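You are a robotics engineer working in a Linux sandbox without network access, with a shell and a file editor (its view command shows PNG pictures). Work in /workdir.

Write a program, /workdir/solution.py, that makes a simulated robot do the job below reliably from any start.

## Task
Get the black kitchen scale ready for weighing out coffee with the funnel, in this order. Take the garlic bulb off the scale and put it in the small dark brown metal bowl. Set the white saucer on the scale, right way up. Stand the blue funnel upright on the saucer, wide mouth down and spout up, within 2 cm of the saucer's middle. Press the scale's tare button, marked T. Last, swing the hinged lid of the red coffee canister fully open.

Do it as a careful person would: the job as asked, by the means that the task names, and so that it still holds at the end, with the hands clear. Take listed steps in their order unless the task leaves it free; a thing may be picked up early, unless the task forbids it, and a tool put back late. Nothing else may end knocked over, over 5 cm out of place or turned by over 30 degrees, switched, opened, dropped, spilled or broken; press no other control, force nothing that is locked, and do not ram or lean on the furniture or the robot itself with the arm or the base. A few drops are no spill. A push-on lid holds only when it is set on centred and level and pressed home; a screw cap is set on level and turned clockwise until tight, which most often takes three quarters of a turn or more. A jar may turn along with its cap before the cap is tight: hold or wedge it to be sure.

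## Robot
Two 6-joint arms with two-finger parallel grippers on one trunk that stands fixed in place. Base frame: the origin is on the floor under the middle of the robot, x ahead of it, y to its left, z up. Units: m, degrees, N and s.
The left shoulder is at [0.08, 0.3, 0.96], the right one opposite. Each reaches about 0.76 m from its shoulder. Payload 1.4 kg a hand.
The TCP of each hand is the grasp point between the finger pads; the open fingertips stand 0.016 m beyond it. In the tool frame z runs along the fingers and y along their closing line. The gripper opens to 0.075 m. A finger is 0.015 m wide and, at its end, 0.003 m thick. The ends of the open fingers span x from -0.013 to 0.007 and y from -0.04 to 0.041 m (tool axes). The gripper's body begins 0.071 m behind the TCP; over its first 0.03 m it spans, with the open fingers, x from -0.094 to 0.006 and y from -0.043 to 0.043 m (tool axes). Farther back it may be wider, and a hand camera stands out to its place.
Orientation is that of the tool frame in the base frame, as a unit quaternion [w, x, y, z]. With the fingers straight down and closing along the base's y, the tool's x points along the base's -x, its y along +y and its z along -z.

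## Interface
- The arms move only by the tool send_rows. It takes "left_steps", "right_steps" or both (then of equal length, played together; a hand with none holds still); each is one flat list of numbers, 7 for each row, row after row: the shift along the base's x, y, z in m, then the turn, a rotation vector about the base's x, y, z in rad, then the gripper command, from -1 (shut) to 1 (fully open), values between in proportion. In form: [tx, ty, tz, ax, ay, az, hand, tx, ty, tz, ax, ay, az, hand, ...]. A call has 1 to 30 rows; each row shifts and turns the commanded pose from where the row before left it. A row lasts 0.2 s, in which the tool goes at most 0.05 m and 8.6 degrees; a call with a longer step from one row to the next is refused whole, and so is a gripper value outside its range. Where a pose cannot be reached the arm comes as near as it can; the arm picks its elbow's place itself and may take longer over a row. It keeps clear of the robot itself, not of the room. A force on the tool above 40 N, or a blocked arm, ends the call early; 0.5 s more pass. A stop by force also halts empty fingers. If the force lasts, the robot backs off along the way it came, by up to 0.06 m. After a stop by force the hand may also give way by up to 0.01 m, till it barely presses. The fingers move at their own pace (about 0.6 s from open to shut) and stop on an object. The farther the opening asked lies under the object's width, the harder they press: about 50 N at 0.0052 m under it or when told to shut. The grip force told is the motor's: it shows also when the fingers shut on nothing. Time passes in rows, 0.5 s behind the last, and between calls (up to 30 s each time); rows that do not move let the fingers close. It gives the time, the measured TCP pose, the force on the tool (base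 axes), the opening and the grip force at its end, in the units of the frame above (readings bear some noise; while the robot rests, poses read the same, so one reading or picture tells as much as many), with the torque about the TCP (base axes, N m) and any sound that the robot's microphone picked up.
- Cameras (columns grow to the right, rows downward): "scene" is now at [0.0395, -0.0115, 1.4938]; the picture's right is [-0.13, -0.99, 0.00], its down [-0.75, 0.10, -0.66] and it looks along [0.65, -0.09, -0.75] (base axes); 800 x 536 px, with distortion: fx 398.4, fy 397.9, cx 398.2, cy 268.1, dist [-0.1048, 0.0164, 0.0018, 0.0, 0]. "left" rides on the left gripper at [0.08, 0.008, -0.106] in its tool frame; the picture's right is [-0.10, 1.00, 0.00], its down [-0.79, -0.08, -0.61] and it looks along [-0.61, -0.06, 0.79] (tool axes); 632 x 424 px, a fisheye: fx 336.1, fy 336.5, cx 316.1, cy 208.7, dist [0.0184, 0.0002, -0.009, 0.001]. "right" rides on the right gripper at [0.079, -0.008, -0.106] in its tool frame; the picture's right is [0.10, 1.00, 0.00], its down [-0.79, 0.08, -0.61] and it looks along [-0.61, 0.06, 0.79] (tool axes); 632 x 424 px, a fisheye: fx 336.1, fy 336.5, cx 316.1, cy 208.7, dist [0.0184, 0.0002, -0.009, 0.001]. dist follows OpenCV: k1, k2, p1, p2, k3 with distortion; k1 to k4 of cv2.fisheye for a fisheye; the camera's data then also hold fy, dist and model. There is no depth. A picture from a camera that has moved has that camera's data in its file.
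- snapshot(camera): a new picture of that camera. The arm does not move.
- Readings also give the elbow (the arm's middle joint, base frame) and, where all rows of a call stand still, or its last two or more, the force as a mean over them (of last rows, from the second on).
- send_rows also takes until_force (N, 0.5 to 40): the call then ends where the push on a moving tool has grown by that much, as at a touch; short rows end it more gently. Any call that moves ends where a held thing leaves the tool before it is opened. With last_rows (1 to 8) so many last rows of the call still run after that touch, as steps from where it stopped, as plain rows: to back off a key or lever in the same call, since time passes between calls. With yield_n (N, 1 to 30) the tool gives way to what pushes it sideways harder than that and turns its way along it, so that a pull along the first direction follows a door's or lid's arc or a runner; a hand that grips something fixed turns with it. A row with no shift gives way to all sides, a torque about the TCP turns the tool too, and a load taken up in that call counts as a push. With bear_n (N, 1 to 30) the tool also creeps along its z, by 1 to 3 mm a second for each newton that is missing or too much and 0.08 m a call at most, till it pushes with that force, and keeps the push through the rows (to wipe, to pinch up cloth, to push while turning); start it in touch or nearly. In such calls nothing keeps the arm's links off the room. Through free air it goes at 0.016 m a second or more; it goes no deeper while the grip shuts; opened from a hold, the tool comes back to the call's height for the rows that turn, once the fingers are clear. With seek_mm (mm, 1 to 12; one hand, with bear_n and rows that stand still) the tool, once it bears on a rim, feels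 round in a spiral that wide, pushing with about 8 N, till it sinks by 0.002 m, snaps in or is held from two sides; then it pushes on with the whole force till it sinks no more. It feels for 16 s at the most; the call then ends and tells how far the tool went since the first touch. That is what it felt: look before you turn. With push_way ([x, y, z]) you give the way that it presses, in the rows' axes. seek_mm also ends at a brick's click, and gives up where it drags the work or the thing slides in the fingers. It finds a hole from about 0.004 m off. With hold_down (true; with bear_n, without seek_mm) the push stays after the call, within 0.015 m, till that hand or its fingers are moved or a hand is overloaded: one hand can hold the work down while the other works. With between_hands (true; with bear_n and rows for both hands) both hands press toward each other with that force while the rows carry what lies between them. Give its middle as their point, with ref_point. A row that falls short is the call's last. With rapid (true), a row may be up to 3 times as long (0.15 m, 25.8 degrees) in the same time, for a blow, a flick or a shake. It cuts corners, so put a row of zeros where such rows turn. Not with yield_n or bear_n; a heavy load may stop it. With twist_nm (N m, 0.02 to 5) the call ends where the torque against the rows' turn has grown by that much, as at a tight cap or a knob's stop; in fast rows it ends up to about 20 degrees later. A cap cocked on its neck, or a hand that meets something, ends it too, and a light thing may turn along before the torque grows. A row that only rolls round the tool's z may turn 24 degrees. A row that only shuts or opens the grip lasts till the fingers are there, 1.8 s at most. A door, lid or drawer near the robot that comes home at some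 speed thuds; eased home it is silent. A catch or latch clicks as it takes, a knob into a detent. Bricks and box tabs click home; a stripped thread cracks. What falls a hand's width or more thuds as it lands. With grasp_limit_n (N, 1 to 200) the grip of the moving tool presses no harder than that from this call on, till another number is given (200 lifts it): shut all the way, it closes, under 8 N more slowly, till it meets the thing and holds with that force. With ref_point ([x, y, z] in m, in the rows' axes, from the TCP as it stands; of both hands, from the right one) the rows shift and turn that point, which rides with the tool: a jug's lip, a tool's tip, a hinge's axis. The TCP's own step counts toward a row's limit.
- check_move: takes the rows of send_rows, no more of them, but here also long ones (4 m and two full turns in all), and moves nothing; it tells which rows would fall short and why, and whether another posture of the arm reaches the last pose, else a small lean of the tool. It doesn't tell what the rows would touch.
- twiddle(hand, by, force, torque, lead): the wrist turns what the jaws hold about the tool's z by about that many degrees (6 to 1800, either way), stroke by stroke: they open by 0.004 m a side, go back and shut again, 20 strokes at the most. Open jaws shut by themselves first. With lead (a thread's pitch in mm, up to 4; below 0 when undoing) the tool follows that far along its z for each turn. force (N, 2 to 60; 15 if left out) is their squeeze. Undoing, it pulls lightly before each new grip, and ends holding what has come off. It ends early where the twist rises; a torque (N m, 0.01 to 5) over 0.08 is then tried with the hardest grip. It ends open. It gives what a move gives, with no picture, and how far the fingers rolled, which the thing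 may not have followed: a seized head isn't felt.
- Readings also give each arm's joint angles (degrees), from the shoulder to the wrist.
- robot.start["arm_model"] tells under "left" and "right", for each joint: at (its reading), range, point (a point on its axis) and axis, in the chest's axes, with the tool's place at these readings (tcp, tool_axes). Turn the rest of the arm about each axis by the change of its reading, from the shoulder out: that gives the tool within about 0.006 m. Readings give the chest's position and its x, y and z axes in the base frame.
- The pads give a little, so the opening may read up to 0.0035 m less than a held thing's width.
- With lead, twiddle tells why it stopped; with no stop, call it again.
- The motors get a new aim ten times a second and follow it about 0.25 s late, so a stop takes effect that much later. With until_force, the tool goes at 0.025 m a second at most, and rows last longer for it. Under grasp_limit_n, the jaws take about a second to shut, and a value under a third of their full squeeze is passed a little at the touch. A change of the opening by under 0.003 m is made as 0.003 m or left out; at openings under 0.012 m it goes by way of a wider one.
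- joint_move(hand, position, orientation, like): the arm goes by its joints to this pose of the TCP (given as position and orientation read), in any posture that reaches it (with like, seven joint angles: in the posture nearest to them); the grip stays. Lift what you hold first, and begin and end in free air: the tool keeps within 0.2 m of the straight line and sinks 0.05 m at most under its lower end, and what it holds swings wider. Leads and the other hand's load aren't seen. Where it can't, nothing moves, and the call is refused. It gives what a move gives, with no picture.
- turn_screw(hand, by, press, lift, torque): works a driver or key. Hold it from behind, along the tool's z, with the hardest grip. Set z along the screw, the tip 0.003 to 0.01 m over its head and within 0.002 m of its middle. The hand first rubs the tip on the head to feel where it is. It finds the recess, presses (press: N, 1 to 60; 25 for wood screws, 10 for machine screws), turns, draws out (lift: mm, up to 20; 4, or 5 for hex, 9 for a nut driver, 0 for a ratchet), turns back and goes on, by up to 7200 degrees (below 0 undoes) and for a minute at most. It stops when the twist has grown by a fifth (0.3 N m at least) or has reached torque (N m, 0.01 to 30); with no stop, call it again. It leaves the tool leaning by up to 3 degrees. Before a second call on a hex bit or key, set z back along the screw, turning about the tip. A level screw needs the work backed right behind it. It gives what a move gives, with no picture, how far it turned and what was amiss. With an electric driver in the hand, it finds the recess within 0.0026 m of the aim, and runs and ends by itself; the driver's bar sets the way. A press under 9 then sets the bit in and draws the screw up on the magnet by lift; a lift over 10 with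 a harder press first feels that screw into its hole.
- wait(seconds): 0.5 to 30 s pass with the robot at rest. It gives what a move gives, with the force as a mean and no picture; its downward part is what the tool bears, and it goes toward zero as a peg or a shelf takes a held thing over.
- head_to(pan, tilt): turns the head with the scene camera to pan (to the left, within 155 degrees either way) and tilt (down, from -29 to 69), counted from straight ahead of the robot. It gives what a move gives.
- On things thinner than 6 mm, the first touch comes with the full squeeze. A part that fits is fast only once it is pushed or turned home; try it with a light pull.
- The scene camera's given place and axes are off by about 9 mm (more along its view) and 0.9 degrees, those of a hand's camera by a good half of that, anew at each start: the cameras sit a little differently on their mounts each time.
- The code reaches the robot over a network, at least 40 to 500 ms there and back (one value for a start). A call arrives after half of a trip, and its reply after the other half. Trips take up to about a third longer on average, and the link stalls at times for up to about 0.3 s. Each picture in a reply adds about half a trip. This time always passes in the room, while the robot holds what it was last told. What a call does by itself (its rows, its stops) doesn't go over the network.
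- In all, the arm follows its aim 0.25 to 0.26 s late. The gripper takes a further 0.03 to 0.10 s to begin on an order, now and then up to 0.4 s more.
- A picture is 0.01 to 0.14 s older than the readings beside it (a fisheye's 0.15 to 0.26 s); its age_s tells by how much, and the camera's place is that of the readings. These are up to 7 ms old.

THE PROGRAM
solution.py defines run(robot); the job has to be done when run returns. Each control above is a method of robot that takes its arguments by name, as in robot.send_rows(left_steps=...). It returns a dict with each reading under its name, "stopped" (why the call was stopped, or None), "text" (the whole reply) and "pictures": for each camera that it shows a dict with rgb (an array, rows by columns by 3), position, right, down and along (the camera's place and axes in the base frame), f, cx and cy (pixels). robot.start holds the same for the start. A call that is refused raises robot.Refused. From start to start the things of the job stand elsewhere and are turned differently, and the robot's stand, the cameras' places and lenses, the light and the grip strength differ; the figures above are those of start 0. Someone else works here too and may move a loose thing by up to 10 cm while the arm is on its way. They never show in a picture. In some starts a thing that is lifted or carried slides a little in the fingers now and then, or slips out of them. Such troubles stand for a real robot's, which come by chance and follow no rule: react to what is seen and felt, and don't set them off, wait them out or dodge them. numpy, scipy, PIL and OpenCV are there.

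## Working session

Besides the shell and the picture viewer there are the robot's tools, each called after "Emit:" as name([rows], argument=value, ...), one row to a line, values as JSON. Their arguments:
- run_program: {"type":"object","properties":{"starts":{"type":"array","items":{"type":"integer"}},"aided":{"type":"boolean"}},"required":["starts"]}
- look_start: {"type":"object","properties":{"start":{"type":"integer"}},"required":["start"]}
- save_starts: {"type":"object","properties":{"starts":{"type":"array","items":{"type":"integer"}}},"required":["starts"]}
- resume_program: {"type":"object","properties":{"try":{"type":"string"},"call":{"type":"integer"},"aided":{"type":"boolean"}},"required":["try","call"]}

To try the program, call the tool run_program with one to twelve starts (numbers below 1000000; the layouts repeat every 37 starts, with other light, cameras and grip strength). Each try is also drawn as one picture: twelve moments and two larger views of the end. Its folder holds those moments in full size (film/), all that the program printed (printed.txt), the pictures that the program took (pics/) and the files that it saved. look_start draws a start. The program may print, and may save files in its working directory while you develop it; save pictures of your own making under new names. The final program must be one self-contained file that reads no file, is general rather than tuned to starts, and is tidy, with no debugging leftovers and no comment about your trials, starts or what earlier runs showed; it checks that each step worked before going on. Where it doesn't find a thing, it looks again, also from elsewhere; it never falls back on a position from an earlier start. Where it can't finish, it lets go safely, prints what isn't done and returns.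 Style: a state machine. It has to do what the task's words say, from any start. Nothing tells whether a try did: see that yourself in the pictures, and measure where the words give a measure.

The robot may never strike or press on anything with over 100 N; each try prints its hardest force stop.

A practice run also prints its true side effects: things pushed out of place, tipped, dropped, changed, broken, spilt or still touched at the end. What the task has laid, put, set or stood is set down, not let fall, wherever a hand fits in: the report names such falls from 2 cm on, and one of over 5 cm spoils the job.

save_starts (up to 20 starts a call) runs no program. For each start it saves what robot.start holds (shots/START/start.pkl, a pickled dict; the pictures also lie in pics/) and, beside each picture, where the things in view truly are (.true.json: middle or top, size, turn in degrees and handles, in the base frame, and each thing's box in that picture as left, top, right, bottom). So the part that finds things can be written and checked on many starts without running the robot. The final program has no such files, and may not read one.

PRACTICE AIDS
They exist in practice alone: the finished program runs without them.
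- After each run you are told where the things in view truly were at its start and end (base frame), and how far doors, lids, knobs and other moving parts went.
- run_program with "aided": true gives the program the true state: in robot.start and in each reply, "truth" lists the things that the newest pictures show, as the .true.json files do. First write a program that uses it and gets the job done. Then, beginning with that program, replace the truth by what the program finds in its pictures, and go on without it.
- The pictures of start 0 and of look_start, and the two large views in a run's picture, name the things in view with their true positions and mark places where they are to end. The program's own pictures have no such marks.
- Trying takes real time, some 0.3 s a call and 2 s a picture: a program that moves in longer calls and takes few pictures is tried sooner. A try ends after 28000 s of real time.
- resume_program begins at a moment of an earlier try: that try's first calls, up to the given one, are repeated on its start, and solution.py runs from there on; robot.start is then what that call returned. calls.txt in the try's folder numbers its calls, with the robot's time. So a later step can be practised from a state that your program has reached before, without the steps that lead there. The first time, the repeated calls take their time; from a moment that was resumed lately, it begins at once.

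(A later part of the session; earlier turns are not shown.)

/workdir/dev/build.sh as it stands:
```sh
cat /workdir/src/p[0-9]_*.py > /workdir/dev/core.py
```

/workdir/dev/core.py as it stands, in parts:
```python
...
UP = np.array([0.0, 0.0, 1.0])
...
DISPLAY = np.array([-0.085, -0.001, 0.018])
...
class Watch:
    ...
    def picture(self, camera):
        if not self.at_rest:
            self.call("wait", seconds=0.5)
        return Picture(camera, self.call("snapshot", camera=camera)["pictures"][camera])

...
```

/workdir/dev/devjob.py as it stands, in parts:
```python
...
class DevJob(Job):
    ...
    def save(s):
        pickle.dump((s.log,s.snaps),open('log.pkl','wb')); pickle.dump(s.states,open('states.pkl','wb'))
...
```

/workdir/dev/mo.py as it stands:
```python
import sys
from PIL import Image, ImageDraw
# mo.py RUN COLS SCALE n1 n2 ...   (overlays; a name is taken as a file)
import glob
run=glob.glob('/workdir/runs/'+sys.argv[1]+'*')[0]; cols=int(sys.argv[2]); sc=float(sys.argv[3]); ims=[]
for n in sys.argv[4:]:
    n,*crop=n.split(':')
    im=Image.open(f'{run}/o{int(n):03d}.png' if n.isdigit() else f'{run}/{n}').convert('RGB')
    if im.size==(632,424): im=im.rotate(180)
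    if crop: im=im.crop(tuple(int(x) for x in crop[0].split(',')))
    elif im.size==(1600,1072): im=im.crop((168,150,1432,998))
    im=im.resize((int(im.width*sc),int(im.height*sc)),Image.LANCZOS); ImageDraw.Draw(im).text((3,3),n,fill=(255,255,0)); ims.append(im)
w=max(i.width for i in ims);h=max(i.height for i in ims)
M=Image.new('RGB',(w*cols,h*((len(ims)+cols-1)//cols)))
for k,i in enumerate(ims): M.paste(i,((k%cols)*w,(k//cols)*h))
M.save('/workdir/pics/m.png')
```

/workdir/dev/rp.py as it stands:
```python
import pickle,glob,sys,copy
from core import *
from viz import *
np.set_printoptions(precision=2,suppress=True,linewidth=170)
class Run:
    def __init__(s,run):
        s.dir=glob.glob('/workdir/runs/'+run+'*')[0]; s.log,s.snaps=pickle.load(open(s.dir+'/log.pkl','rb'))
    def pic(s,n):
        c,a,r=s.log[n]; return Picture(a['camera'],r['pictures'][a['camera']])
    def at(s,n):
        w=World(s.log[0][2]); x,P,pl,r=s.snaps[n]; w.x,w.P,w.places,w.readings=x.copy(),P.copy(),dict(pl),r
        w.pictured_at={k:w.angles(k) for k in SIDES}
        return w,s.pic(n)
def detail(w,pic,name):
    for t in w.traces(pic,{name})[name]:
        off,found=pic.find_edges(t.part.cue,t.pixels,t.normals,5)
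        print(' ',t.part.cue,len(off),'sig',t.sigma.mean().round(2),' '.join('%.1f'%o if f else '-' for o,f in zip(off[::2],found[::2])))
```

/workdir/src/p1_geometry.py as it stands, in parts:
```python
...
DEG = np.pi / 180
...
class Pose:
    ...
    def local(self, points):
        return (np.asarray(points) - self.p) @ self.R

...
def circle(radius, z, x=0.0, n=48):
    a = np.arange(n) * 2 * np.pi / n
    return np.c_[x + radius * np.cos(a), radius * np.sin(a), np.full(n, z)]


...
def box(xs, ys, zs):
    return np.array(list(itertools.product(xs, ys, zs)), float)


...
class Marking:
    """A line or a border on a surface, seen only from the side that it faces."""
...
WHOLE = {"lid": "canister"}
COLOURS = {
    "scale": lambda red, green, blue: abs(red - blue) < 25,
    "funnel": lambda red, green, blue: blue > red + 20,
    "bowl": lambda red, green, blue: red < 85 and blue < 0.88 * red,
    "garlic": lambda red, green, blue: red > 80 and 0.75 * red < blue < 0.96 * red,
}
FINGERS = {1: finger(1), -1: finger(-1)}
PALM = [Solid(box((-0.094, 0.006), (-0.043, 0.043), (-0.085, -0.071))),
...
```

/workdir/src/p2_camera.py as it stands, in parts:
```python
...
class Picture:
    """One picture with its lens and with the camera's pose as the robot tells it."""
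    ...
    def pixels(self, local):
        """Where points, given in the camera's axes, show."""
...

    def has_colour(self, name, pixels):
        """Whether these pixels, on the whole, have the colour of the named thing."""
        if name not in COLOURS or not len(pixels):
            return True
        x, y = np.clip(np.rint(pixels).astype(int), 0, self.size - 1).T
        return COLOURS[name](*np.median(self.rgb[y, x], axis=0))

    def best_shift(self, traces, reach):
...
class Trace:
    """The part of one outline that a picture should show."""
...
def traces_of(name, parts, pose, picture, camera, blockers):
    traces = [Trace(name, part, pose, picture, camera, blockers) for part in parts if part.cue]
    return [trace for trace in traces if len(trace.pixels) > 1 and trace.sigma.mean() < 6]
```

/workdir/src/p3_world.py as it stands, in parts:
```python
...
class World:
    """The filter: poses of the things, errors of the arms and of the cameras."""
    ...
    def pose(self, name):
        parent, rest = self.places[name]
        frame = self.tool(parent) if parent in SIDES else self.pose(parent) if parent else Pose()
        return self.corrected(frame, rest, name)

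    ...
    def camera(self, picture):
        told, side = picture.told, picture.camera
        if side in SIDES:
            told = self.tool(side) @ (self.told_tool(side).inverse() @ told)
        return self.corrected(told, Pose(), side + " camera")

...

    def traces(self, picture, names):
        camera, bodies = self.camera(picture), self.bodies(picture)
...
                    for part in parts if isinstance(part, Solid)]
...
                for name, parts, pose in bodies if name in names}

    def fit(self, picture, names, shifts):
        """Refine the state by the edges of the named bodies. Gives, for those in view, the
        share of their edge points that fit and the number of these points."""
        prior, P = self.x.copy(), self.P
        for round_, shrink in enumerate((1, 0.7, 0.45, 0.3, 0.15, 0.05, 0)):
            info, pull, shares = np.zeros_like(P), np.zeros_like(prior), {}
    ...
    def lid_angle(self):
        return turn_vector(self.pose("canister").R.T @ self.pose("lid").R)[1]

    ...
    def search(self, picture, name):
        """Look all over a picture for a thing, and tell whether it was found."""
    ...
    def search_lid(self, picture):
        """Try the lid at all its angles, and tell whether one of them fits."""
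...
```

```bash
import sys; sys.path.insert(0,'/workdir/dev')
from devjob import *
def run(robot):
    def make():
        j=resumed(robot,'011',158); j.garlic_in_bowl=j.tared=True; return j
    play(make)
EOF
cd dev && cat > t19.py <<'EOF'
import pickle,json,core,time
from core import *
np.set_printoptions(precision=0,suppress=True,linewidth=170)
st=pickle.load(open('../shots/1/start.pkl','rb'))
w=World(st); arms={s:Arm(s,w,None) for s in SIDES}; P=Planner(w,arms)
N={'canister':'coffee canister','funnel':'funnel','scale':'kitchen scale','saucer':'saucer','bowl':'copper bowl','garlic':'garlic'}
z=np.zeros(6)
def d(R): return 'h%.0f t%.0f r%.0f'%(heading_of(R)/DEG,np.arccos(-R[2,2])/DEG,roll_of(R)/DEG)
for s in range(37):
    T={o['name']:o for o in json.load(open(f'../shots/{s}/pics/000_scene.true.json'))['things']}
    if any(n not in T for n in N.values()): print(s,'hidden'); continue
    for n in N:
        t=T[N[n]]; c=np.array(t['centre'][:2])
        if n=='funnel': c=c-0.01*np.array([np.cos(t['yaw']*DEG),np.sin(t['yaw']*DEG)])
        w.put(n,Pose([*c,t['foot_top_z'][0]]),z)
    w.put_lid(0,0); out='%2d '%s; t0=time.time()
    for n in ('garlic','saucer','funnel'):
        for k in range(2):
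            try: e,a,g=P.errand(n)
            except Setback as x: out+=' FAIL '+n; e=ERRANDS[n][0]; w.put(n,Pose(P.target(e)),z); break
            out+=' %s:%s %s'%(n[:3],a.side[0],d(g.R)); w.put(n,Pose(P.target(e)),z)
            if e is ERRANDS[n][0]: break
    try:
        m=P.meeting_place(); out+=' meet %s %.0f'%((m.p-w.pose('scale').p)[:2]*1000,m.yaw()/DEG)
    except Setback as x: out+=' FAIL meet'
    print(out,'%.1fs'%(time.time()-t0))
EOF
python3 t19.py
```

```text
 0  gar:l h-21 t44 r0 gar:r h29 t47 r0 sau:l h-10 t58 r90 fun:r h5 t70 r0 meet [-85. 160.] -60 11.9s
 1  gar:r h25 t47 r0 sau:l h-13 t58 r90 fun:r h12 t55 r0 meet [-85. 160.] -50 0.3s
 2  gar:r h28 t50 r0 sau:l h-10 t58 r90 fun:r h11 t55 r0 meet [-85. 160.] -50 1.2s
 3  gar:r h27 t40 r0 sau:l h-19 t58 r90 fun:r h8 t50 r0 meet [-85. 160.] -50 0.5s
 4  gar:r h33 t40 r0 sau:l h-12 t58 r90 fun:r h15 t60 r0 meet [-85. 160.] -50 2.0s
 5  gar:r h27 t35 r0 sau:l h-19 t58 r90 fun:r h13 t55 r0 meet [-85. 160.] -50 0.5s
 6  gar:r h33 t50 r0 sau:l h-21 t58 r90 fun:r h13 t55 r0 meet [-85. 160.] -50 1.2s
 7  gar:r h38 t30 r0 sau:l h-22 t48 r90 fun:r h10 t45 r0 meet [-85. 160.] -50 0.1s
 8  gar:r h38 t40 r0 sau:l h-23 t53 r90 fun:r h11 t45 r0 meet [-85. 160.] -50 0.1s
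 9  gar:r h34 t44 r0 sau:l h-22 t58 r90 fun:r h13 t55 r0 meet [-85. 160.] -50 0.8s
10  gar:r h40 t40 r0 sau:l h-7 t58 r90 fun:r h13 t60 r0 meet [-85. 160.] -50 0.5s
11  gar:r h29 t40 r0 sau:l h-12 t58 r90 fun:r h11 t55 r0 meet [-85. 160.] -50 0.5s
12  gar:r h26 t40 r0 sau:l h-13 t58 r90 fun:r h-1 t65 r0 meet [-85. 160.] -50 1.4s
13  gar:r h35 t35 r0 sau:l h-13 t58 r90 fun:r h9 t55 r0 meet [-85. 160.] -50 1.1s
14  gar:r h29 t40 r0 sau:l h-3 t58 r90 fun:r h15 t60 r0 meet [-85. 160.] -50 1.1s
15  gar:r h20 t40 r0 sau:l h-20 t53 r90 fun:r h7 t45 r0 meet [-85. 160.] -50 0.2s
16  gar:r h31 t35 r0 sau:l h-18 t53 r90 fun:r h16 t45 r0 meet [-85. 160.] -50 0.1s
17  gar:r h27 t25 r0 sau:l h-27 t58 r90 fun:r h7 t50 r0 meet [-85. 160.] -50 0.4s
18  gar:r h34 t44 r0 sau:l h-18 t58 r90 fun:r h11 t55 r0 meet [-85. 160.] -50 0.6s
19  gar:l h-18 t47 r0 gar:r h29 t47 r0 sau:l h-2 t58 r90 fun:r h33 t70 r0 meet [-85. 160.] -60 13.4s
20  gar:r h30 t25 r0 sau:l h-27 t53 r90 fun:r h7 t45 r0 meet [-85. 160.] -50 0.1s
21  gar:r h26 t53 r0 sau:l h-20 t58 r90 fun:r h8 t50 r0 meet [-85. 160.] -50 0.4s
22  gar:r h38 t44 r0 sau:l h4 t58 r90 fun:r h18 t65 r0 meet [-85. 160.] -60 1.3s
23  gar:r h33 t47 r0 sau:l h-11 t58 r90 fun:r h3 t70 r0 meet [-85. 160.] -60 3.8s
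24  gar:r h28 t47 r0 sau:l h-7 t58 r90 fun:r h15 t60 r0 meet [-85. 160.] -50 0.7s
25  gar:r h32 t35 r0 sau:l h-20 t58 r90 fun:r h8 t50 r0 meet [-85. 160.] -50 0.5s
26  gar:r h25 t53 r0 sau:l h-12 t58 r90 fun:r h13 t55 r0 meet [-85. 160.] -50 0.8s
27  gar:r h34 t53 r0 sau:l h-18 t58 r90 fun:r h12 t55 r0 meet [-85. 160.] -50 0.4s
28  gar:r h20 t47 r0 sau:l h-28 t58 r90 fun:r h9 t50 r0 meet [-85. 160.] -50 0.6s
29  gar:l h-19 t35 r0 gar:r h32 t40 r0 sau:l h-12 t58 r90 fun:r h17 t60 r0 meet [-85. 160.] -50 16.8s
30  gar:r h29 t35 r0 sau:l h-20 t58 r90 fun:r h9 t55 r0 meet [-85. 160.] -50 1.2s
31  gar:r h20 t44 r0 sau:l h-26 t58 r90 fun:r h9 t50 r0 meet [-85. 160.] -50 0.6s
32  gar:r h24 t44 r0 sau:l h-17 t58 r90 fun:r h-3 t55 r0 meet [-85. 160.] -50 1.3s
33  gar:r h25 t44 r0 sau:l h-13 t58 r90 fun:r h10 t55 r0 meet [-85. 160.] -50 0.6s
34  gar:r h29 t40 r0 sau:l h-11 t58 r90 fun:r h-9 t70 r0 meet [-85. 160.] -50 0.6s
35  gar:r h34 t35 r0 sau:l h-13 t58 r90 fun:r h13 t60 r0 meet [-85. 160.] -50 1.6s
36  gar:r h33 t35 r0 sau:l h-10 t58 r90 fun:r h15 t60 r0 meet [-85. 160.] -50 2.2s
```

Emit:
resume_program(try="011_start1", call=158, aided=true)

```text
start 1: the program ran to its end; ended at 535 s after 160 calls; force stops 0; side effects: none; picture: runs/022_start1/film.png
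truly, at the start (base frame, m): garlic middle [0.638, -0.026, 0.936], turned 109.0 degrees; copper bowl middle [0.505, -0.315, 0.93], turned -76.0 degrees; saucer middle [0.48, 0.245, 0.911], turned -112.0 degrees; kitchen scale pan top [0.598, 0.0, 0.918], turned -90.0 degrees; funnel middle [0.674, -0.181, 0.962], turned -90.0 degrees; kitchen scale tare button middle [0.494, -0.055, 0.919], slid to -0.0 (shut 0.0, open 0.002); coffee canister lid middle [0.658, 0.2, 0.989], turned to -0.0 degrees (shut 0.0, open 105.0); silicone pot grip middle [0.35, -0.542, 1.051], turned -90.0 degrees; front right gas knob middle [0.56, 0.55, 0.919], turned to 0.0 degrees (shut 0.0, open 180.0); coffee canister middle [0.66, 0.2, 0.942], turned -90.0 degrees; silicone pot grip middle [0.35, -0.626, 1.051], turned -90.0 degrees; matches box middle [0.68, -0.34, 0.915], turned -90.0 degrees; utensil unit top drawer middle [0.644, -0.215, 0.719], slid to 0.0 (shut 0.0, open 0.43); back right gas knob middle [0.56, 0.613, 0.919], turned to 0.0 degrees (shut 0.0, open 180.0); kitchen scale middle [0.58, 0.0, 0.909], turned -90.0 degrees; oven function knob middle [0.391, -0.577, 1.18], turned to 0.0 degrees (shut 0.0, open 120.0)
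truly, at the end (base frame, m): garlic middle [0.5, -0.306, 0.924], turned 96.0 degrees; copper bowl middle [0.504, -0.313, 0.93], turned -76.0 degrees; saucer middle [0.598, -0.003, 0.929], turned -132.0 degrees; funnel middle [0.6, -0.012, 1.001], turned -74.0 degrees; kitchen scale tare button middle [0.494, -0.055, 0.919], slid to -0.0 (shut 0.0, open 0.002); coffee canister lid middle [0.713, 0.199, 1.03], turned to 105.0 degrees (shut 0.0, open 105.0); silicone pot grip middle [0.35, -0.542, 1.051], turned -90.0 degrees; oven function knob middle [0.391, -0.577, 1.18], turned to 0.0 degrees (shut 0.0, open 120.0); silicone pot grip middle [0.35, -0.626, 1.051], turned -90.0 degrees; front right gas knob middle [0.56, 0.55, 0.919], turned to 0.0 degrees (shut 0.0, open 180.0); strainer middle [0.6, -0.423, 1.291], turned -90.0 degrees
truly, parts that move: kitchen scale tare button slides from 0 (shut) to 2 (open) mm: -0 at the start, -0 to -0 on the way, -0 at the end; coffee canister lid turns from 0 (shut) to 105 (open) degrees: -0 at the start, -0 to 105 on the way, 105 at the end; front right gas knob turns from 0 (shut) to 180 (open) degrees: 0 at the start, 0 to 0 on the way, 0 at the end; utensil unit top drawer slides from 0 (shut) to 430 (open) mm: 0 at the start, 0 to 0 on the way, 0 at the end; back right gas knob turns from 0 (shut) to 180 (open) degrees: 0 at the start, 0 to 0 on the way, 0 at the end; oven function knob turns from 0 (shut) to 120 (open) degrees: 0 at the start, 0 to 0 on the way, 0 at the end; kettle whistle turns from 0 (shut) to 70 (open) degrees: -0 at the start, -0 to -0 on the way, -0 at the end
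```

```bash
cd /workdir && cut -c1-150 runs/022_start1/debug.txt | head -130
```

```text
 #161 look scene  can+ lid+0/-0 fun+(3 -10 3)L3/2 sca+ sau+(3 -7 -1) bow+(-1 -7 -0) 
== bringing the canister to both hands
 #162 look left  can+ lid+0/-0 fun+(3 -10 2)L3/2 sca+ sau+(3 -7 -1) bow+(-2 -7 0) FF
 #163 t275 l -> (576 158 960) h22 t58 r0 via1 err [-3.  3.  1.] 0.9deg lead [ 2. -3. -1.] w75.1
 #165 look left  can+(2 -0 -0)y-1/0 lid+0/-0 fun+(1 -4 3)L3/2 FF
 #166 t280 l -> (594 165 957) h22 t58 r0  err [-3. -3. -0.] 0.3deg lead [ 5. -0. -1.] w75.1
 #167 t281 l -> (594 165 957) h22 t58 r0  err [1. 0. 2.] 0.7deg lead [ 4. -0. -3.] w75.1
 #168 t282 l -> (594 165 957) h22 t58 r0  err [ 1. -0.  1.] 0.2deg lead [ 3.  0. -4.] w75.1
 #170 look left  can+(2 -0 -0)y-1/0 lid+0/-0 fun+(1 -4 3)L3/2 FF
 #171 t287 l -> (629 179 953) h22 t58 r0  err [ 0. -0.  0.] 0.4deg lead [ 3.  0. -4.] w75.1
 #173 look left  can+(2 -0 -0)y-1/0 lidX0/-0 FF
 #174 t292 l -> (653 189 950) h22 t58 r0  err [-0. -3.  1.] 0.2deg lead [ 3.  3. -6.] w75.1
 #175 grip 0.0743 6.7 0.0 45.6
 #176 grip 0.074 33.2 0.0 45.5
 #178 look left  canX(-6 -1 -0)y-1/-1 lidX0/-0 FF
 #179 t302 l -> (487 159 958) h-28 t58 r0 via1 err [ 6.  1. -6.] 1.1deg lead [-4.  1. -0.] w73.8
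 #181 look left  can+(-0 4 0)y-50/-49 lidX0/0 fun+(1 -4 3)L3/2 bow+(-3 -1 0) 
 #182 t306 l -> (493 163 950) h-27 t58 r0  err [-0.  0.  1.] 0.5deg lead [-4.  1. -1.] w73.8
 #183 grip 0.0751 0.1 0.0 45.3
 #184 t310 l -> (425 198 960) h-27 t58 r0  err [ 3. -2.  2.] 0.2deg lead [-3.  2. -2.] w75.1
 #186 look left  can+(2 -0 -1)y-48/-47 lid+0/-0 fun+(1 -4 3)L3/2 sca+(0 0 -0) bow+(-3 -1 0) FF
 #187 t316 l -> (230 300 1050) h0 t22 r0 via1 err [ 0. -2. -1.] 1.0deg lead [-0.  2.  1.] w75.1
 #190 look scene  can+(1 0 -1)y-48/-47 lid+0/-0 fun+(1 -4 3)L3/2 sca+ sau+(1 -0 -1) bow+(-3 -1 0) 
== undoing the lid's catch
 #191 look right  can+(1 0 -0)y-48/-47 lid+0/-0 fun+(1 -4 3)L3/2 sca+ sau+(1 -0 -1) bow+(-3 -1 0) 
 #192 t326 r -> (469 66 960) h64 t58 r-0 via1 err [-2. -1.  0.] 0.8deg lead [ 2.  1. -0.] w74.9
 #194 look right  can+(1 1 -1)y-48/-47 lid+0/-0 fun+(1 -4 3)L2/2 sca+(0 0 -0) sau+(1 -0 -1) FF
 #195 t331 r -> (478 84 957) h64 t58 r0  err [ 0. -1.  2.] 0.5deg lead [ 2.  2. -3.] w74.9
 #196 t332 r -> (478 84 957) h64 t58 r0  err [-1.  0.  1.] 0.5deg lead [ 2.  1. -4.] w74.9
 #197 t333 r -> (478 84 957) h64 t58 r0  err [-1.  1.  0.] 0.2deg lead [ 3.  0. -4.] w74.9
 #199 look right  can+(2 1 -1)y-48/-47 lid+0/-0 fun+(1 -4 3)L2/2 sca+(0 0 -0) FF
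 #200 t338 r -> (495 118 952) h64 t58 r0  err [ 1.  0. -0.] 0.3deg lead [ 2. -0. -4.] w74.9
 #202 look right  canX(2 1 -1)y-48/-47 lidX0/-0 sca+(0 0 -0) FF
 #203 look scene  can+(2 1 -1)y-48/-47 lid+0/-0 bow+(-3 -1 0) 
 #204 t345 r -> (506 142 949) h64 t58 r0  err [ 1. -2.  2.] 0.2deg lead [ 1.  1. -6.] w74.9
 #205 grip 0.0751 0.0 0.074 6.6
 #206 grip 0.0751 0.1 0.0738 33.6
 #208 look right  can+(1 1 -1)y-48/-48 lidX0/0 sca+(0 0 -0) FF
 #209 look left  can+(1 1 -1)y-49/-48 fun+(1 -4 3)L2/2 sca+(0 0 -0) sau+(1 -0 -1) bow+(-3 -1 0) FF
 #210 t355 l -> (445 244 1038) h-49 t46 r0 via1 err [-6. -2.  0.] 1.3deg lead [ 6.  2. -0.] w46.1
 #212 look left  can+(1 1 -1)y-48/-48 lid+0/0 bow+(-3 -1 0) 
 #213 t360 l -> (465 219 1006) h-48 t46 r0  err [4. 1. 5.] 1.5deg lead [ 2.  1. -5.] w46.1
 #214 t361 l -> (465 219 1006) h-48 t46 r0  err [ 1. -0. -1.] 0.2deg lead [ 1.  1. -4.] w46.1
 #215 t362 l -> (465 219 1006) h-48 t46 r0  err [ 1. -1. -2.] 0.2deg lead [ 0.  2. -1.] w46.1
 #216 t363 l -> (465 219 1006) h-48 t46 r0  err [ 1.  1. -2.] 0.5deg lead [-0.  1.  1.] w46.1
 #218 look left  can+(1 0 -1)y-48/-48 lid+0/0 bow+(-3 -1 0) 
 #219 t368 l -> (477 205 989) h-48 t46 r0  err [-2.  1.  7.] 0.5deg lead [ 2.  0. -6.] w46.1
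 #220 t369 l -> (477 205 989) h-48 t46 r0  err [-2.  1.  4.] 0.4deg lead [  4.  -1. -10.] w46.1
 #221 t370 l -> (477 205 989) h-48 t46 r0  err [0. 1. 1.] 0.1deg lead [  4.  -1. -11.] w46.1
 #223 look left  can+(-0 3 -1)y-48/-48 lid+0/0 sca+(0 0 -0) bow+(-3 -1 0) 
 #224 t374 l -> (477 205 989) h-48 t46 r0  err [ 1.  1. -1.] 0.4deg lead [  3.  -3. -10.] w46.1
 #225 grip 0.0232 46.0 0.0736 34.1
 #226 t377 r -> (513 138 936) h63 t58 r0  err [ 1.  1. 14.] 0.7deg lead [ -4.   3. -20.] w73.6
 #227 t379 r -> (513 138 941) h63 t58 r0  err [1. 2. 9.] 1.8deg lead [ -5.   1. -29.] w73.6
 #228 t381 l -> (479 204 997) h-48 t45 r-0  err [  1.   2. -11.] 0.8deg lead [ 1. -4.  4.] w23.2
PULL 0.0021375431300953984 [ 0. -0.  0.] [-0.  0. -0.]
 #229 t382 r -> (513 138 941) h63 t58 r0  err [1. 3. 8.] 1.6deg lead [ -6.  -3. -37.] w73.6
 #230 t384 l -> (479 204 997) h-48 t45 r-0  err [-2.  5. -9.] 2.2deg lead [ 2. -9. 14.] w23.2
PULL 0.003984510660530072 [ 0. -0.  0.] [-0. -0. -0.]
 #231 t386 r -> (513 138 941) h63 t58 r0  err [-1.  6.  8.] 1.7deg lead [ -3. -11. -45.] w73.6
 #232 t387 l -> (479 204 997) h-48 t45 r-0  err [-2.  5. -9.] 2.4deg lead [  5. -16.  23.] w23.2
PULL 0.0049885464044246985 [ 0. -0.  0.] [-0. -0. -0.]
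 #233 t389 r -> (513 138 941) h63 t58 r0  err [0. 5. 8.] 1.5deg lead [ -3. -17. -53.] w73.6
 #234 t391 l -> (479 204 997) h-48 t45 r-0  err [-2.  5. -8.] 2.3deg lead [  6. -21.  32.] w23.2
PULL 0.005786169820424236 [ 0. -0.  0.] [-0.  -0.  -0.1]
 #235 t392 r -> (513 138 941) h63 t58 r0  err [1. 5. 8.] 1.5deg lead [ -4. -22. -61.] w73.6
 #236 t394 l -> (479 204 997) h-48 t45 r-0  err [1. 3. 1.] 0.6deg lead [  5. -24.  31.] w23.2
PULL 0.015757219680853196 [ 0. -0.  0.] [-0.  -0.  -0.1]
 #237 t395 r -> (513 138 941) h63 t58 r0  err [3. 3. 7.] 1.3deg lead [ -8. -23. -67.] w73.6
 #238 t396 l -> (479 204 997) h-48 t45 r-0  err [2. 3. 3.] 0.7deg lead [  3. -27.  27.] w23.2
PULL 0.018746469639068564 [ 0. -0.  0.] [-0.  -0.  -0.1]
 #239 t398 r -> (513 138 941) h63 t58 r0  err [2. 3. 7.] 1.2deg lead [-11. -27. -74.] w73.6
 #240 t399 l -> (479 204 997) h-48 t45 r-0  err [2. 2. 4.] 0.8deg lead [  1. -29.  23.] w23.2
PULL 0.01933449639916951 [ 0. -0.  0.] [-0.  -0.  -0.1]
 #241 t401 r -> (513 138 941) h63 t58 r0  err [2. 3. 6.] 1.6deg lead [-13. -30. -80.] w73.6
 #242 t402 l -> (479 204 997) h-48 t45 r-0  err [2. 2. 4.] 0.8deg lead [ -1. -31.  18.] w23.2
PULL 0.019932361368933615 [-0. -0.  0.] [-0.  -0.  -0.1]
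 #243 t404 r -> (513 138 941) h63 t58 r0  err [2. 4. 6.] 1.2deg lead [-15. -33. -86.] w73.6
 #244 t405 l -> (479 204 997) h-48 t45 r-0  err [2. 2. 5.] 0.8deg lead [ -3. -32.  14.] w23.2
PULL 0.02044170154889835 [-0. -0.  0.] [-0.  -0.  -0.1]
 #245 t407 l -> (488 193 1039) h-48 t46 r0  err [ -2.   9. -12.] 2.9deg lead [ 2. -9. 12.] w23.2
 #246 t410 r -> (515 141 948) h63 t59 r-0  err [-1.  1.  4.] 0.5deg lead [ 1. -1. -4.] w73.6
 #247 grip 0.0463 0.1 0.0736 34.2
 #248 t414 l -> (454 235 1079) h-49 t44 r-0  err [-0. -2. -7.] 1.2deg lead [0. 2. 7.] w46.3
 #250 look left  can+(-3 1 -1)y-48/-48 lid+22/23 bow+(-3 -1 0) 
 #251 grip 0.0463 0.0 0.0751 0.0
 #252 t421 r -> (480 75 961) h63 t60 r-0  err [-3.  2. -7.] 1.6deg lead [ 4. -2.  7.] w75.1
 #254 look right  can+(-0 -3 -1)y-58/-51 lid+22/23 fun+(1 -4 3)L2/2 sca+(0 0 -0) FF
 #255 t426 l -> (230 300 1050) h0 t22 r0 via1 err [ 3. -3.  1.] 0.9deg lead [-3.  3. -1.] w75.1
 #256 t430 r -> (230 -300 1050) h0 t22 r0 via1 err [-3.  4. -3.] 1.1deg lead [ 3. -4.  3.] w75.1
 #259 look scene  can+(1 -1 -1)y-55/-51 lid+22/23 fun+(1 -3 3)L2/2 sca+ sau+(1 -0 -1) bow+(-3 -1 0) 
== putting the canister back
 #260 look left  can+(1 -1 -1)y-55/-51 fun+(1 -4 3)L2/2 sca+ sau+(1 -0 -1) bow+(-3 -1 0) FF
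 #261 t439 l -> (439 211 959) h-33 t58 r0 via1 err [-0.  0.  4.] 0.3deg lead [ 0. -0. -4.] w75.1
 #263 look left  can+(1 -0 -1)y-54/-51 lid+22/23 fun+(1 -4 3)L2/2 sca+(0 0 -0) bow+(-3 -1 0) FF
 #264 t443 l -> (456 200 957) h-31 t58 r0  err [-6.  1. -7.] 1.3deg lead [ 7. -1.  3.] w75.1
 #265 t445 l -> (456 200 957) h-31 t58 r0  err [ 1. -1.  1.] 0.4deg lead [ 5. -0.  2.] w75.1
 #266 t446 l -> (456 200 957) h-31 t58 r0  err [ 2. -0.  1.] 0.4deg lead [4. 0. 0.] w75.1
 #267 t447 l -> (456 200 957) h-31 t58 r0  err [1. 0. 1.] 0.4deg lead [ 2. -0. -1.] w75.1
 #269 look left  can+(1 -0 -1)y-53/-51 lid+22/23 fun+(1 -4 3)L2/2 sca+(0 0 -0) bow+(-3 -1 0) FF
 #270 t452 l -> (487 180 952) h-31 t58 r0  err [-4.  1. -3.] 0.7deg lead [ 6. -1.  2.] w75.1
 #271 t453 l -> (487 180 952) h-31 t58 r0  err [ 1. -1.  1.] 0.2deg lead [5. 0. 1.] w75.1
 #272 t454 l -> (487 180 952) h-31 t58 r0  err [ 3. -0.  1.] 0.3deg lead [ 2.  0. -1.] w75.1
 #273 t455 l -> (487 180 952) h-31 t58 r0  err [ 1. -0. -0.] 0.2deg lead [ 1.  0. -0.] w75.1
 #275 look left  can+(1 -0 -1)y-53/-51 lidX22/23 fun+(1 -4 3)L2/2 bow+(-3 -1 0) FF
 #276 t461 l -> (509 166 950) h-30 t58 r0  err [-3.  1. -0.] 0.2deg lead [ 4. -1.  0.] w75.1
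 #277 grip 0.074 6.0 0.0751 0.1
 #278 grip 0.0736 34.1 0.0751 0.1
 #280 look left  can+(1 0 -1)y-53/-52 fun+(1 -4 3)L2/2 bow+(-3 -1 0) FF
 #281 t471 l -> (649 187 958) h22 t58 r0 via1 err [-2. -1. -8.] 1.8deg lead [ 6. -0.  8.] w73.6
 #283 look left  can+(-1 -2 1)L2/2y-1/0 lidX22/23 
 #284 t475 l -> (644 186 949) h22 t58 r0  err [5. 0. 1.] 0.9deg lead [ 1. -0.  6.] w73.6
 #285 t476 l -> (644 186 949) h22 t58 r0  err [ 2. -0.  1.] 1.0deg lead [-1. -0.  6.] w73.6
 #286 t477 l -> (644 186 949) h22 t58 r0  err [2. 0. 1.] 0.5deg lead [-2. -0.  5.] w73.6
 #287 grip 0.0751 0.0 0.0751 0.0
 #288 t481 l -> (575 158 959) h22 t58 r0  err [-0. -1. -6.] 1.4deg lead [0. 1. 6.] w75.1
 #290 look left  can+(1 -2 -1)y-2/-1 lid+22/23 fun+(1 -4 3)L2/2 FF
 #291 t488 l -> (230 300 1050) h0 t22 r0 via1 err [ 1. -0. -1.] 0.8deg lead [-1. -0.  2.] w75.1
 #294 look scene  can+ lid+22/23 fun+(1 -3 3)L2/2 sca+ sau+(1 -0 -1) bow+(-3 -1 0) 
== swinging the lid fully open
 #295 look left  can+ lid+22/23 fun+(1 -4 3)L2/2 sca+ sau+(1 -0 -1) bow+(-3 -1 0) FF
 #296 t498 l -> (529 216 1005) h-13 t85 r90 via1 err [-3. -0. -2.] 1.2deg lead [4. 0. 2.] w0.0
 #298 look left  can+(2 -1 -0)y-1/-1 lidX22/23 sau+(1 -0 -1) 
 #299 t502 l -> (573 206 1005) h-13 t85 r90  err [ 1. -0.  4.] 0.8deg lead [ 2.  1. -2.] w0.0
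 #300 t503 l -> (573 206 1005) h-13 t85 r90  err [ 1. -0.  0.] 0.3deg lead [ 1.  1. -2.] w0.0
 #302 look left  can+(2 -1 -0)y-1/-1 lidX22/23 
 #303 t508 l -> (617 195 1005) h-13 t85 r90  err [-2.  1.  3.] 0.7deg lead [ 3.  1. -5.] w0.0
 #304 t509 l -> (617 195 1005) h-13 t85 r90  err [ 1. -0. -1.] 0.3deg lead [ 2.  1. -4.] w0.0
 #305 t511 l -> (622 195 1021) h-13 t85 r90  err [  1.  -1. -14.] 1.4deg lead [1. 2. 9.] w0.0
 #306 t513 l -> (631 195 1035) h-13 t85 r90  err [-0. -1. -9.] 1.6deg lead [ 1.  3. 18.] w0.0
```

View /workdir/runs/022_start1/film.png

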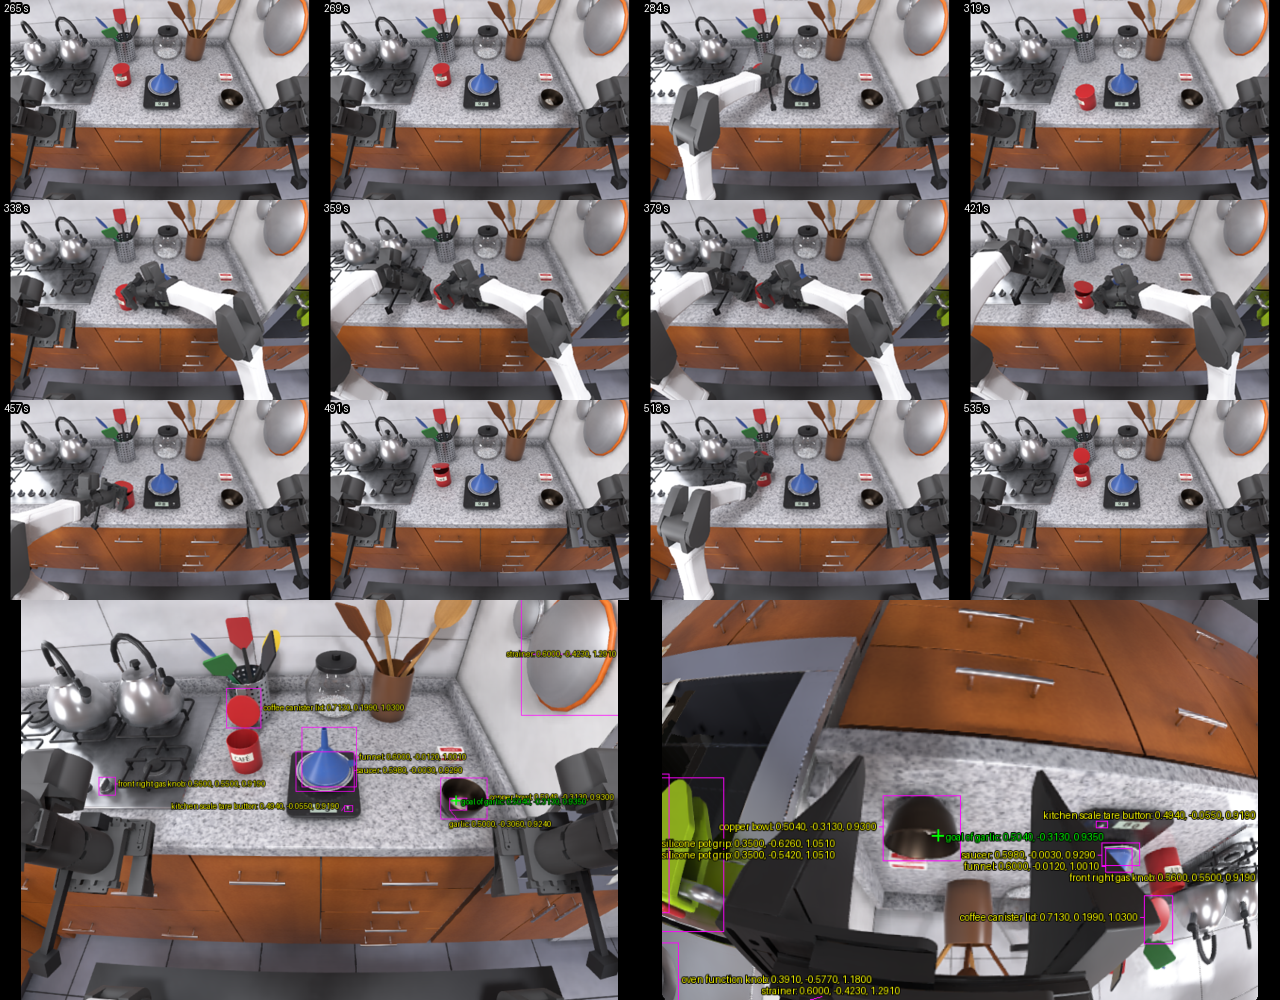

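```bash
cd /workdir && cut -c1-150 runs/022_start1/debug.txt | tail -n +131; cd dev && python3 mo.py 022 3 0.4 173 202 208 223 250 298
```

```text
 #307 t515 l -> (643 195 1046) h-13 t85 r90  err [0. 2. 6.] 0.9deg lead [ 1.  1. 12.] w0.0
 #308 t516 l -> (657 194 1054) h-13 t85 r90  err [-1.  1. 15.] 1.9deg lead [ 2.  0. -3.] w0.0
 #309 t518 l -> (673 194 1059) h-13 t85 r90  err [-0. -1. 10.] 1.4deg lead [  2.   1. -13.] w0.0
 #310 t520 l -> (690 194 1061) h-13 t85 r90  err [ 0. -0. -4.] 0.3deg lead [ 2.  1. -9.] w0.0
 #311 t522 l -> (706 193 1058) h-13 t85 r90  err [ 0. -0. -4.] 1.1deg lead [ 2.  1. -5.] w0.0
 #312 t525 l -> (628 212 1055) h-14 t84 r90  err [ 3. -1. -8.] 1.7deg lead [-3.  1.  8.] w0.0
 #314 look left  can+(2 -1 0)y-1/-1 lid+106/105 funX(1 -3 3)L2/2 sau+(1 -0 -1) 
 #315 t532 l -> (230 300 1050) h0 t22 r0 via1 err [ 1.  0. -1.] 1.0deg lead [-1. -0.  2.] w75.1
 #318 look scene  can+ lid+106/105 fun+(1 -3 3)L2/2 sca+ sau+(1 -0 -1) bow+(-3 -1 0) 
```

View /workdir/pics/m.png

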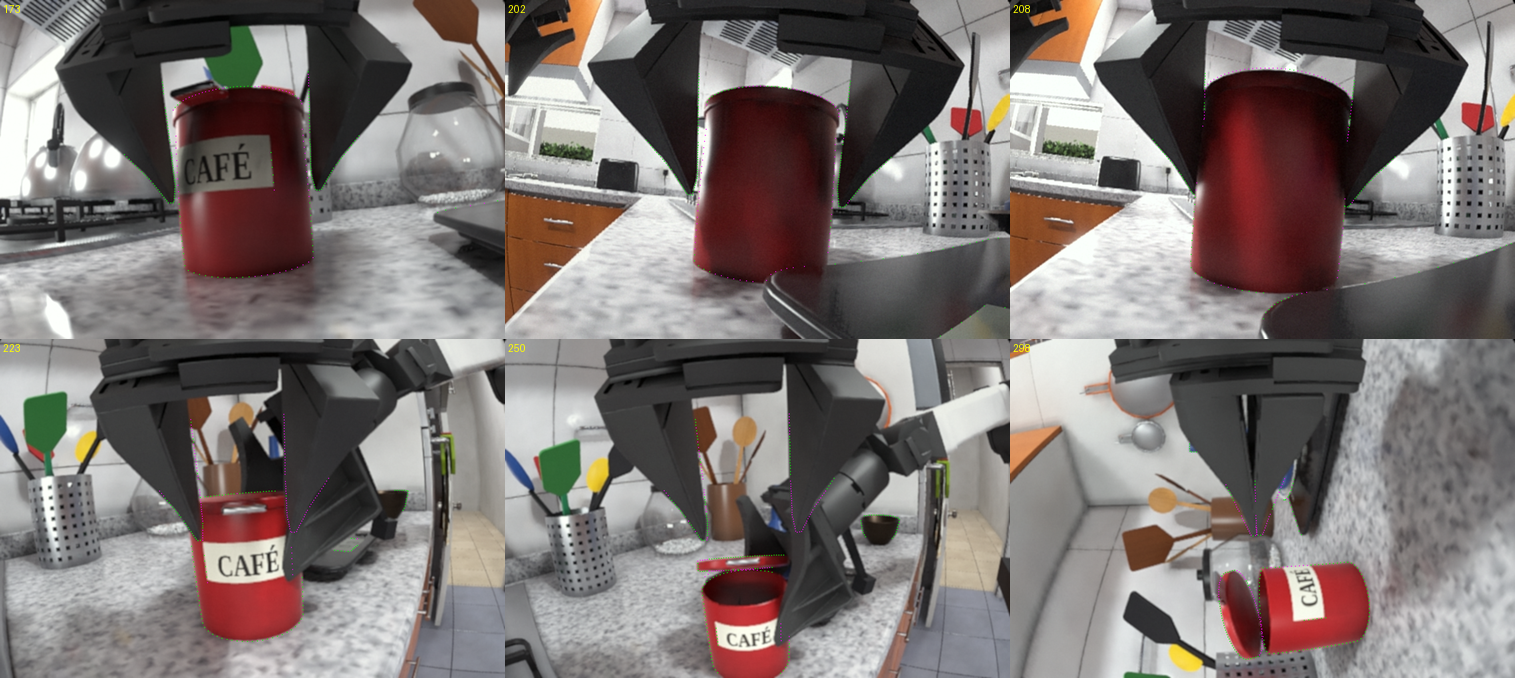

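```bash
cd /workdir/dev && cat > t20.py <<'EOF'
from rp import *
import cv2
def warp(w,pic,pose,c,sx,sy,n=4):
    xs=np.arange(sx/2,-sx/2,-0.001/n*2); ys=np.arange(sy/2,-sy/2,-0.001/n*2)
    P=np.array([[c+[x,y,0] for y in ys] for x in xs]); px=pic.pixels(w.camera(pic).local(pose(P))).astype(np.float32)
    return cv2.remap(pic.rgb,px[...,0],px[...,1],cv2.INTER_CUBIC).clip(0,255).astype(np.uint8)
rows=[]
for run in ('011_start1','012_start2','012_start38','014_start7'):
    R=Run(run); ims=[]
    ns=[n for n in sorted(R.snaps) if R.log[n][0]=='snapshot' and R.log[n][1]['camera']=='scene']
    for n in ns[:6]:
        x,P,pl,r=R.snaps[n]
        w,pic=R.at(n)
        if 'scale' not in w.places: continue
        ims.append(np.vstack([warp(w,pic,w.pose('scale'),DISPLAY,.04,.11),warp(w,pic,w.pose('bowl'),.035*UP,.1,.11)]))
    if ims: rows.append(np.hstack(ims+[ims[0]*0]*(6-len(ims))))
from PIL import Image
Image.fromarray(np.vstack(rows)).save('../pics/m.png')
EOF
python3 t20.py
```

```text
(no output)
```

View /workdir/pics/m.png

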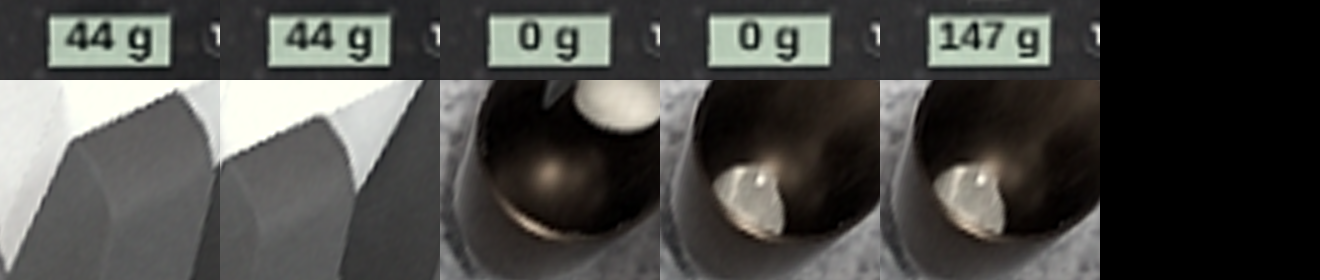

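```bash
cd /workdir && python3 - <<'EOF'
p='src/p1_geometry.py'; s=open(p).read()
s=s.replace('''FINGERS = {1:''','''BOWL_MOUTH = Marking(np.vstack([circle(0.005 * k, 0.06, n=6 * k) for k in range(1, 9)]),
                     np.eye(3)[0], UP, "bright", grazing=0.4)
DISPLAY_LINE = Marking(DISPLAY + box(np.linspace(-0.003, 0.006, 4), np.linspace(-0.025, 0.025, 21), [0]),
                       np.eye(3)[0], UP, "bright", grazing=0.4)
FINGERS = {1:''',1)
open(p,'w').write(s)
p='src/p3_world.py'; s=open(p).read()
s=s.replace('''    def traces(self, picture, names):
        camera, bodies = self.camera(picture), self.bodies(picture)
        blockers = [(WHOLE.get(name, name), part, pose) for name, parts, pose in bodies
                    for part in parts if isinstance(part, Solid)]
        return {name: traces_of(WHOLE.get(name, name), parts, pose, picture, camera, blockers)
                for name, parts, pose in bodies if name in names}
''','''    def traces(self, picture, names):
        camera, bodies = self.camera(picture), self.bodies(picture)
        blockers = blockers_among(bodies)
        return {name: traces_of(WHOLE.get(name, name), parts, pose, picture, camera, blockers)
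                for name, parts, pose in bodies if name in names}

    def colours(self, picture, name, marking):
        """The colours at the points of a marking on a thing, or None if some are hidden."""
        trace = Trace(name, marking, self.pose(name), picture, self.camera(picture),
                      blockers_among(self.bodies(picture)))
        return picture.colours(trace.pixels) if len(trace.pixels) == len(marking.points) else None
''',1)
open(p,'w').write(s)
p='src/p2_camera.py'; s=open(p).read()
s=s.replace('''    def has_colour(self, name, pixels):
        """Whether these pixels, on the whole, have the colour of the named thing."""
        if name not in COLOURS or not len(pixels):
            return True
        x, y = np.clip(np.rint(pixels).astype(int), 0, self.size - 1).T
        return COLOURS[name](*np.median(self.rgb[y, x], axis=0))
''','''    def colours(self, pixels):
        x, y = np.clip(np.rint(pixels).astype(int), 0, self.size - 1).T
        return self.rgb[y, x]

    def has_colour(self, name, pixels):
        """Whether these pixels, on the whole, have the colour of the named thing."""
        if name not in COLOURS or not len(pixels):
            return True
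        return COLOURS[name](*np.median(self.colours(pixels), axis=0))
''',1)
s+='''

def blockers_among(bodies):
    return [(WHOLE.get(name, name), part, pose) for name, parts, pose in bodies
            for part in parts if isinstance(part, Solid)]
'''
open(p,'w').write(s)
EOF
sh dev/build.sh; cd dev; cat > t21.py <<'EOF'
from rp import *
import time
def stats(w,pic):
    out=''
    c=w.colours(pic,'bowl',BOWL_MOUTH) if 'bowl' in w.places else None
    if c is not None:
        r,g,b=c.T; ref=np.median(pic.rgb[...,1]); out+=' bowl %.2f %.2f ref%.0f'%(np.mean((g>80)&(b>.75*r)),np.mean((g>110)&(b>.75*r)),ref)
    else: out+=' bowl hidden'
    c=w.colours(pic,'scale',DISPLAY_LINE)
    if c is not None:
        line=c[:,1].reshape(4,21).mean(0); out+=' disp %.2f mid %.2f'%(line[[0,1,2,-3,-2,-1]].min()/c[:,1].max(),line[5:-5].min()/c[:,1].max())
    return out
if __name__=='__main__':
  R=Run('022')
  for n in sorted(R.snaps):
    w,pic=R.at(n)
    if 'scale' in w.places and (pic.camera=='scene' or 30<n<50): print(n,pic.camera,stats(w,pic))
  for s in range(37):
    st=pickle.load(open(f'../shots/{s}/start.pkl','rb')); w=World(st); pic=Picture('scene',st['pictures']['scene']); t=time.time()
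    ok=[n for n in ('canister','scale','saucer','funnel','bowl','garlic') if not w.search(pic,n)]
    print(s,ok,w.search_lid(pic),'%.0f'%(w.lid_angle()/DEG),stats(w,pic),'%.1fs'%(time.time()-t))
EOF
python3 t21.py
```

```text
16 scene  bowl hidden disp 0.48 mid 0.25
21 scene  bowl hidden disp 0.47 mid 0.28
31 scene  bowl hidden disp 0.94 mid 0.15
34 right  bowl hidden
38 right  bowl hidden
42 right  bowl 0.13 0.12 ref129
46 scene  bowl 0.10 0.09 ref103 disp 0.94 mid 0.15
47 left  bowl hidden
85 scene  bowl 0.10 0.10 ref105 disp 0.28 mid 0.14
108 scene  bowl hidden disp 0.28 mid 0.11
129 scene  bowl 0.11 0.10 ref105 disp 0.27 mid 0.58
158 scene  bowl 0.11 0.10 ref105 disp 0.93 mid 0.14
161 scene  bowl 0.11 0.10 ref106 disp 0.94 mid 0.13
190 scene  bowl 0.10 0.10 ref106 disp 0.93 mid 0.13
203 scene  bowl hidden
259 scene  bowl 0.11 0.10 ref104 disp 0.95 mid 0.13
294 scene  bowl 0.11 0.10 ref105 disp 0.94 mid 0.14
318 scene  bowl 0.11 0.10 ref104 disp 0.94 mid 0.13
0 [] True -1  bowl 0.00 0.00 ref115 disp 0.52 mid 0.33 3.7s
1 [] True -10  bowl hidden disp 0.37 mid 0.26 3.9s
2 [] True -11  bowl hidden disp 0.65 mid 0.44 4.0s
3 [] True -10  bowl 0.00 0.00 ref112 disp 0.46 mid 0.22 4.4s
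4 [] True -9  bowl 0.00 0.00 ref136 disp 0.42 mid 0.47 3.6s
5 [] True -10  bowl 0.00 0.00 ref139 disp 0.56 mid 0.37 3.2s
6 [] True -11  bowl 0.00 0.00 ref102 disp 0.57 mid 0.28 3.5s
7 [] True -11  bowl 0.00 0.00 ref101 disp 0.62 mid 0.32 4.4s
8 [] True -10  bowl 0.00 0.00 ref100 disp 0.55 mid 0.32 4.3s
9 [] True -11  bowl hidden disp 0.53 mid 0.44 4.0s
10 [] True -10  bowl 0.00 0.00 ref132 disp 0.61 mid 0.25 4.1s
11 [] True -10  bowl hidden disp 0.48 mid 0.43 3.4s
12 [] True -11  bowl 0.01 0.01 ref158 disp 0.59 mid 0.45 3.1s
13 [] True -10  bowl 0.00 0.00 ref133 disp 0.56 mid 0.23 3.1s
14 [] True -8  bowl 0.00 0.00 ref146 disp 0.60 mid 0.34 3.4s
15 [] True -11  bowl 0.00 0.00 ref138 disp 0.63 mid 0.39 4.2s
16 ['bowl'] True -4  bowl hidden disp 0.39 mid 0.38 4.2s
17 [] True -2  bowl hidden disp 0.45 mid 0.25 3.6s
18 [] True -3  bowl hidden disp 0.62 mid 0.40 3.7s
19 ['saucer'] True -11  bowl 0.00 0.00 ref93 disp 0.48 mid 0.37 3.7s
20 [] True -11  bowl 0.00 0.00 ref111 disp 0.62 mid 0.41 3.8s
21 ['bowl'] True -12  bowl hidden disp 0.51 mid 0.45 4.4s
22 ['saucer'] True -10  bowl hidden disp 0.61 mid 0.38 3.5s
23 [] True -10  bowl 0.00 0.00 ref141 disp 0.36 mid 0.29 4.0s
24 [] True -11  bowl 0.00 0.00 ref95 disp 0.56 mid 0.24 4.4s
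25 ['bowl'] True -11  bowl hidden disp 0.60 mid 0.33 3.7s
26 [] True -9  bowl hidden disp 0.57 mid 0.21 3.6s
27 [] True -10  bowl 0.00 0.00 ref138 disp 0.54 mid 0.32 3.3s
28 [] True -10  bowl hidden disp 0.59 mid 0.09 4.4s
29 [] True -11  bowl 0.00 0.00 ref127 disp 0.63 mid 0.41 3.4s
30 [] True -10  bowl 0.00 0.00 ref131 disp 0.73 mid 0.47 3.4s
31 [] True -11  bowl hidden disp 0.53 mid 0.32 3.9s
32 [] True -7  bowl 0.00 0.00 ref123 disp 0.58 mid 0.24 4.1s
33 [] True -11  bowl 0.00 0.00 ref102 disp 0.55 mid 0.29 3.3s
34 [] True -10  bowl 0.00 0.00 ref144 disp 0.56 mid 0.46 3.7s
35 [] True -10  bowl 0.00 0.00 ref128 disp 0.57 mid 0.47 4.2s
36 [] True -10  bowl hidden disp 0.43 mid 0.44 4.5s
```

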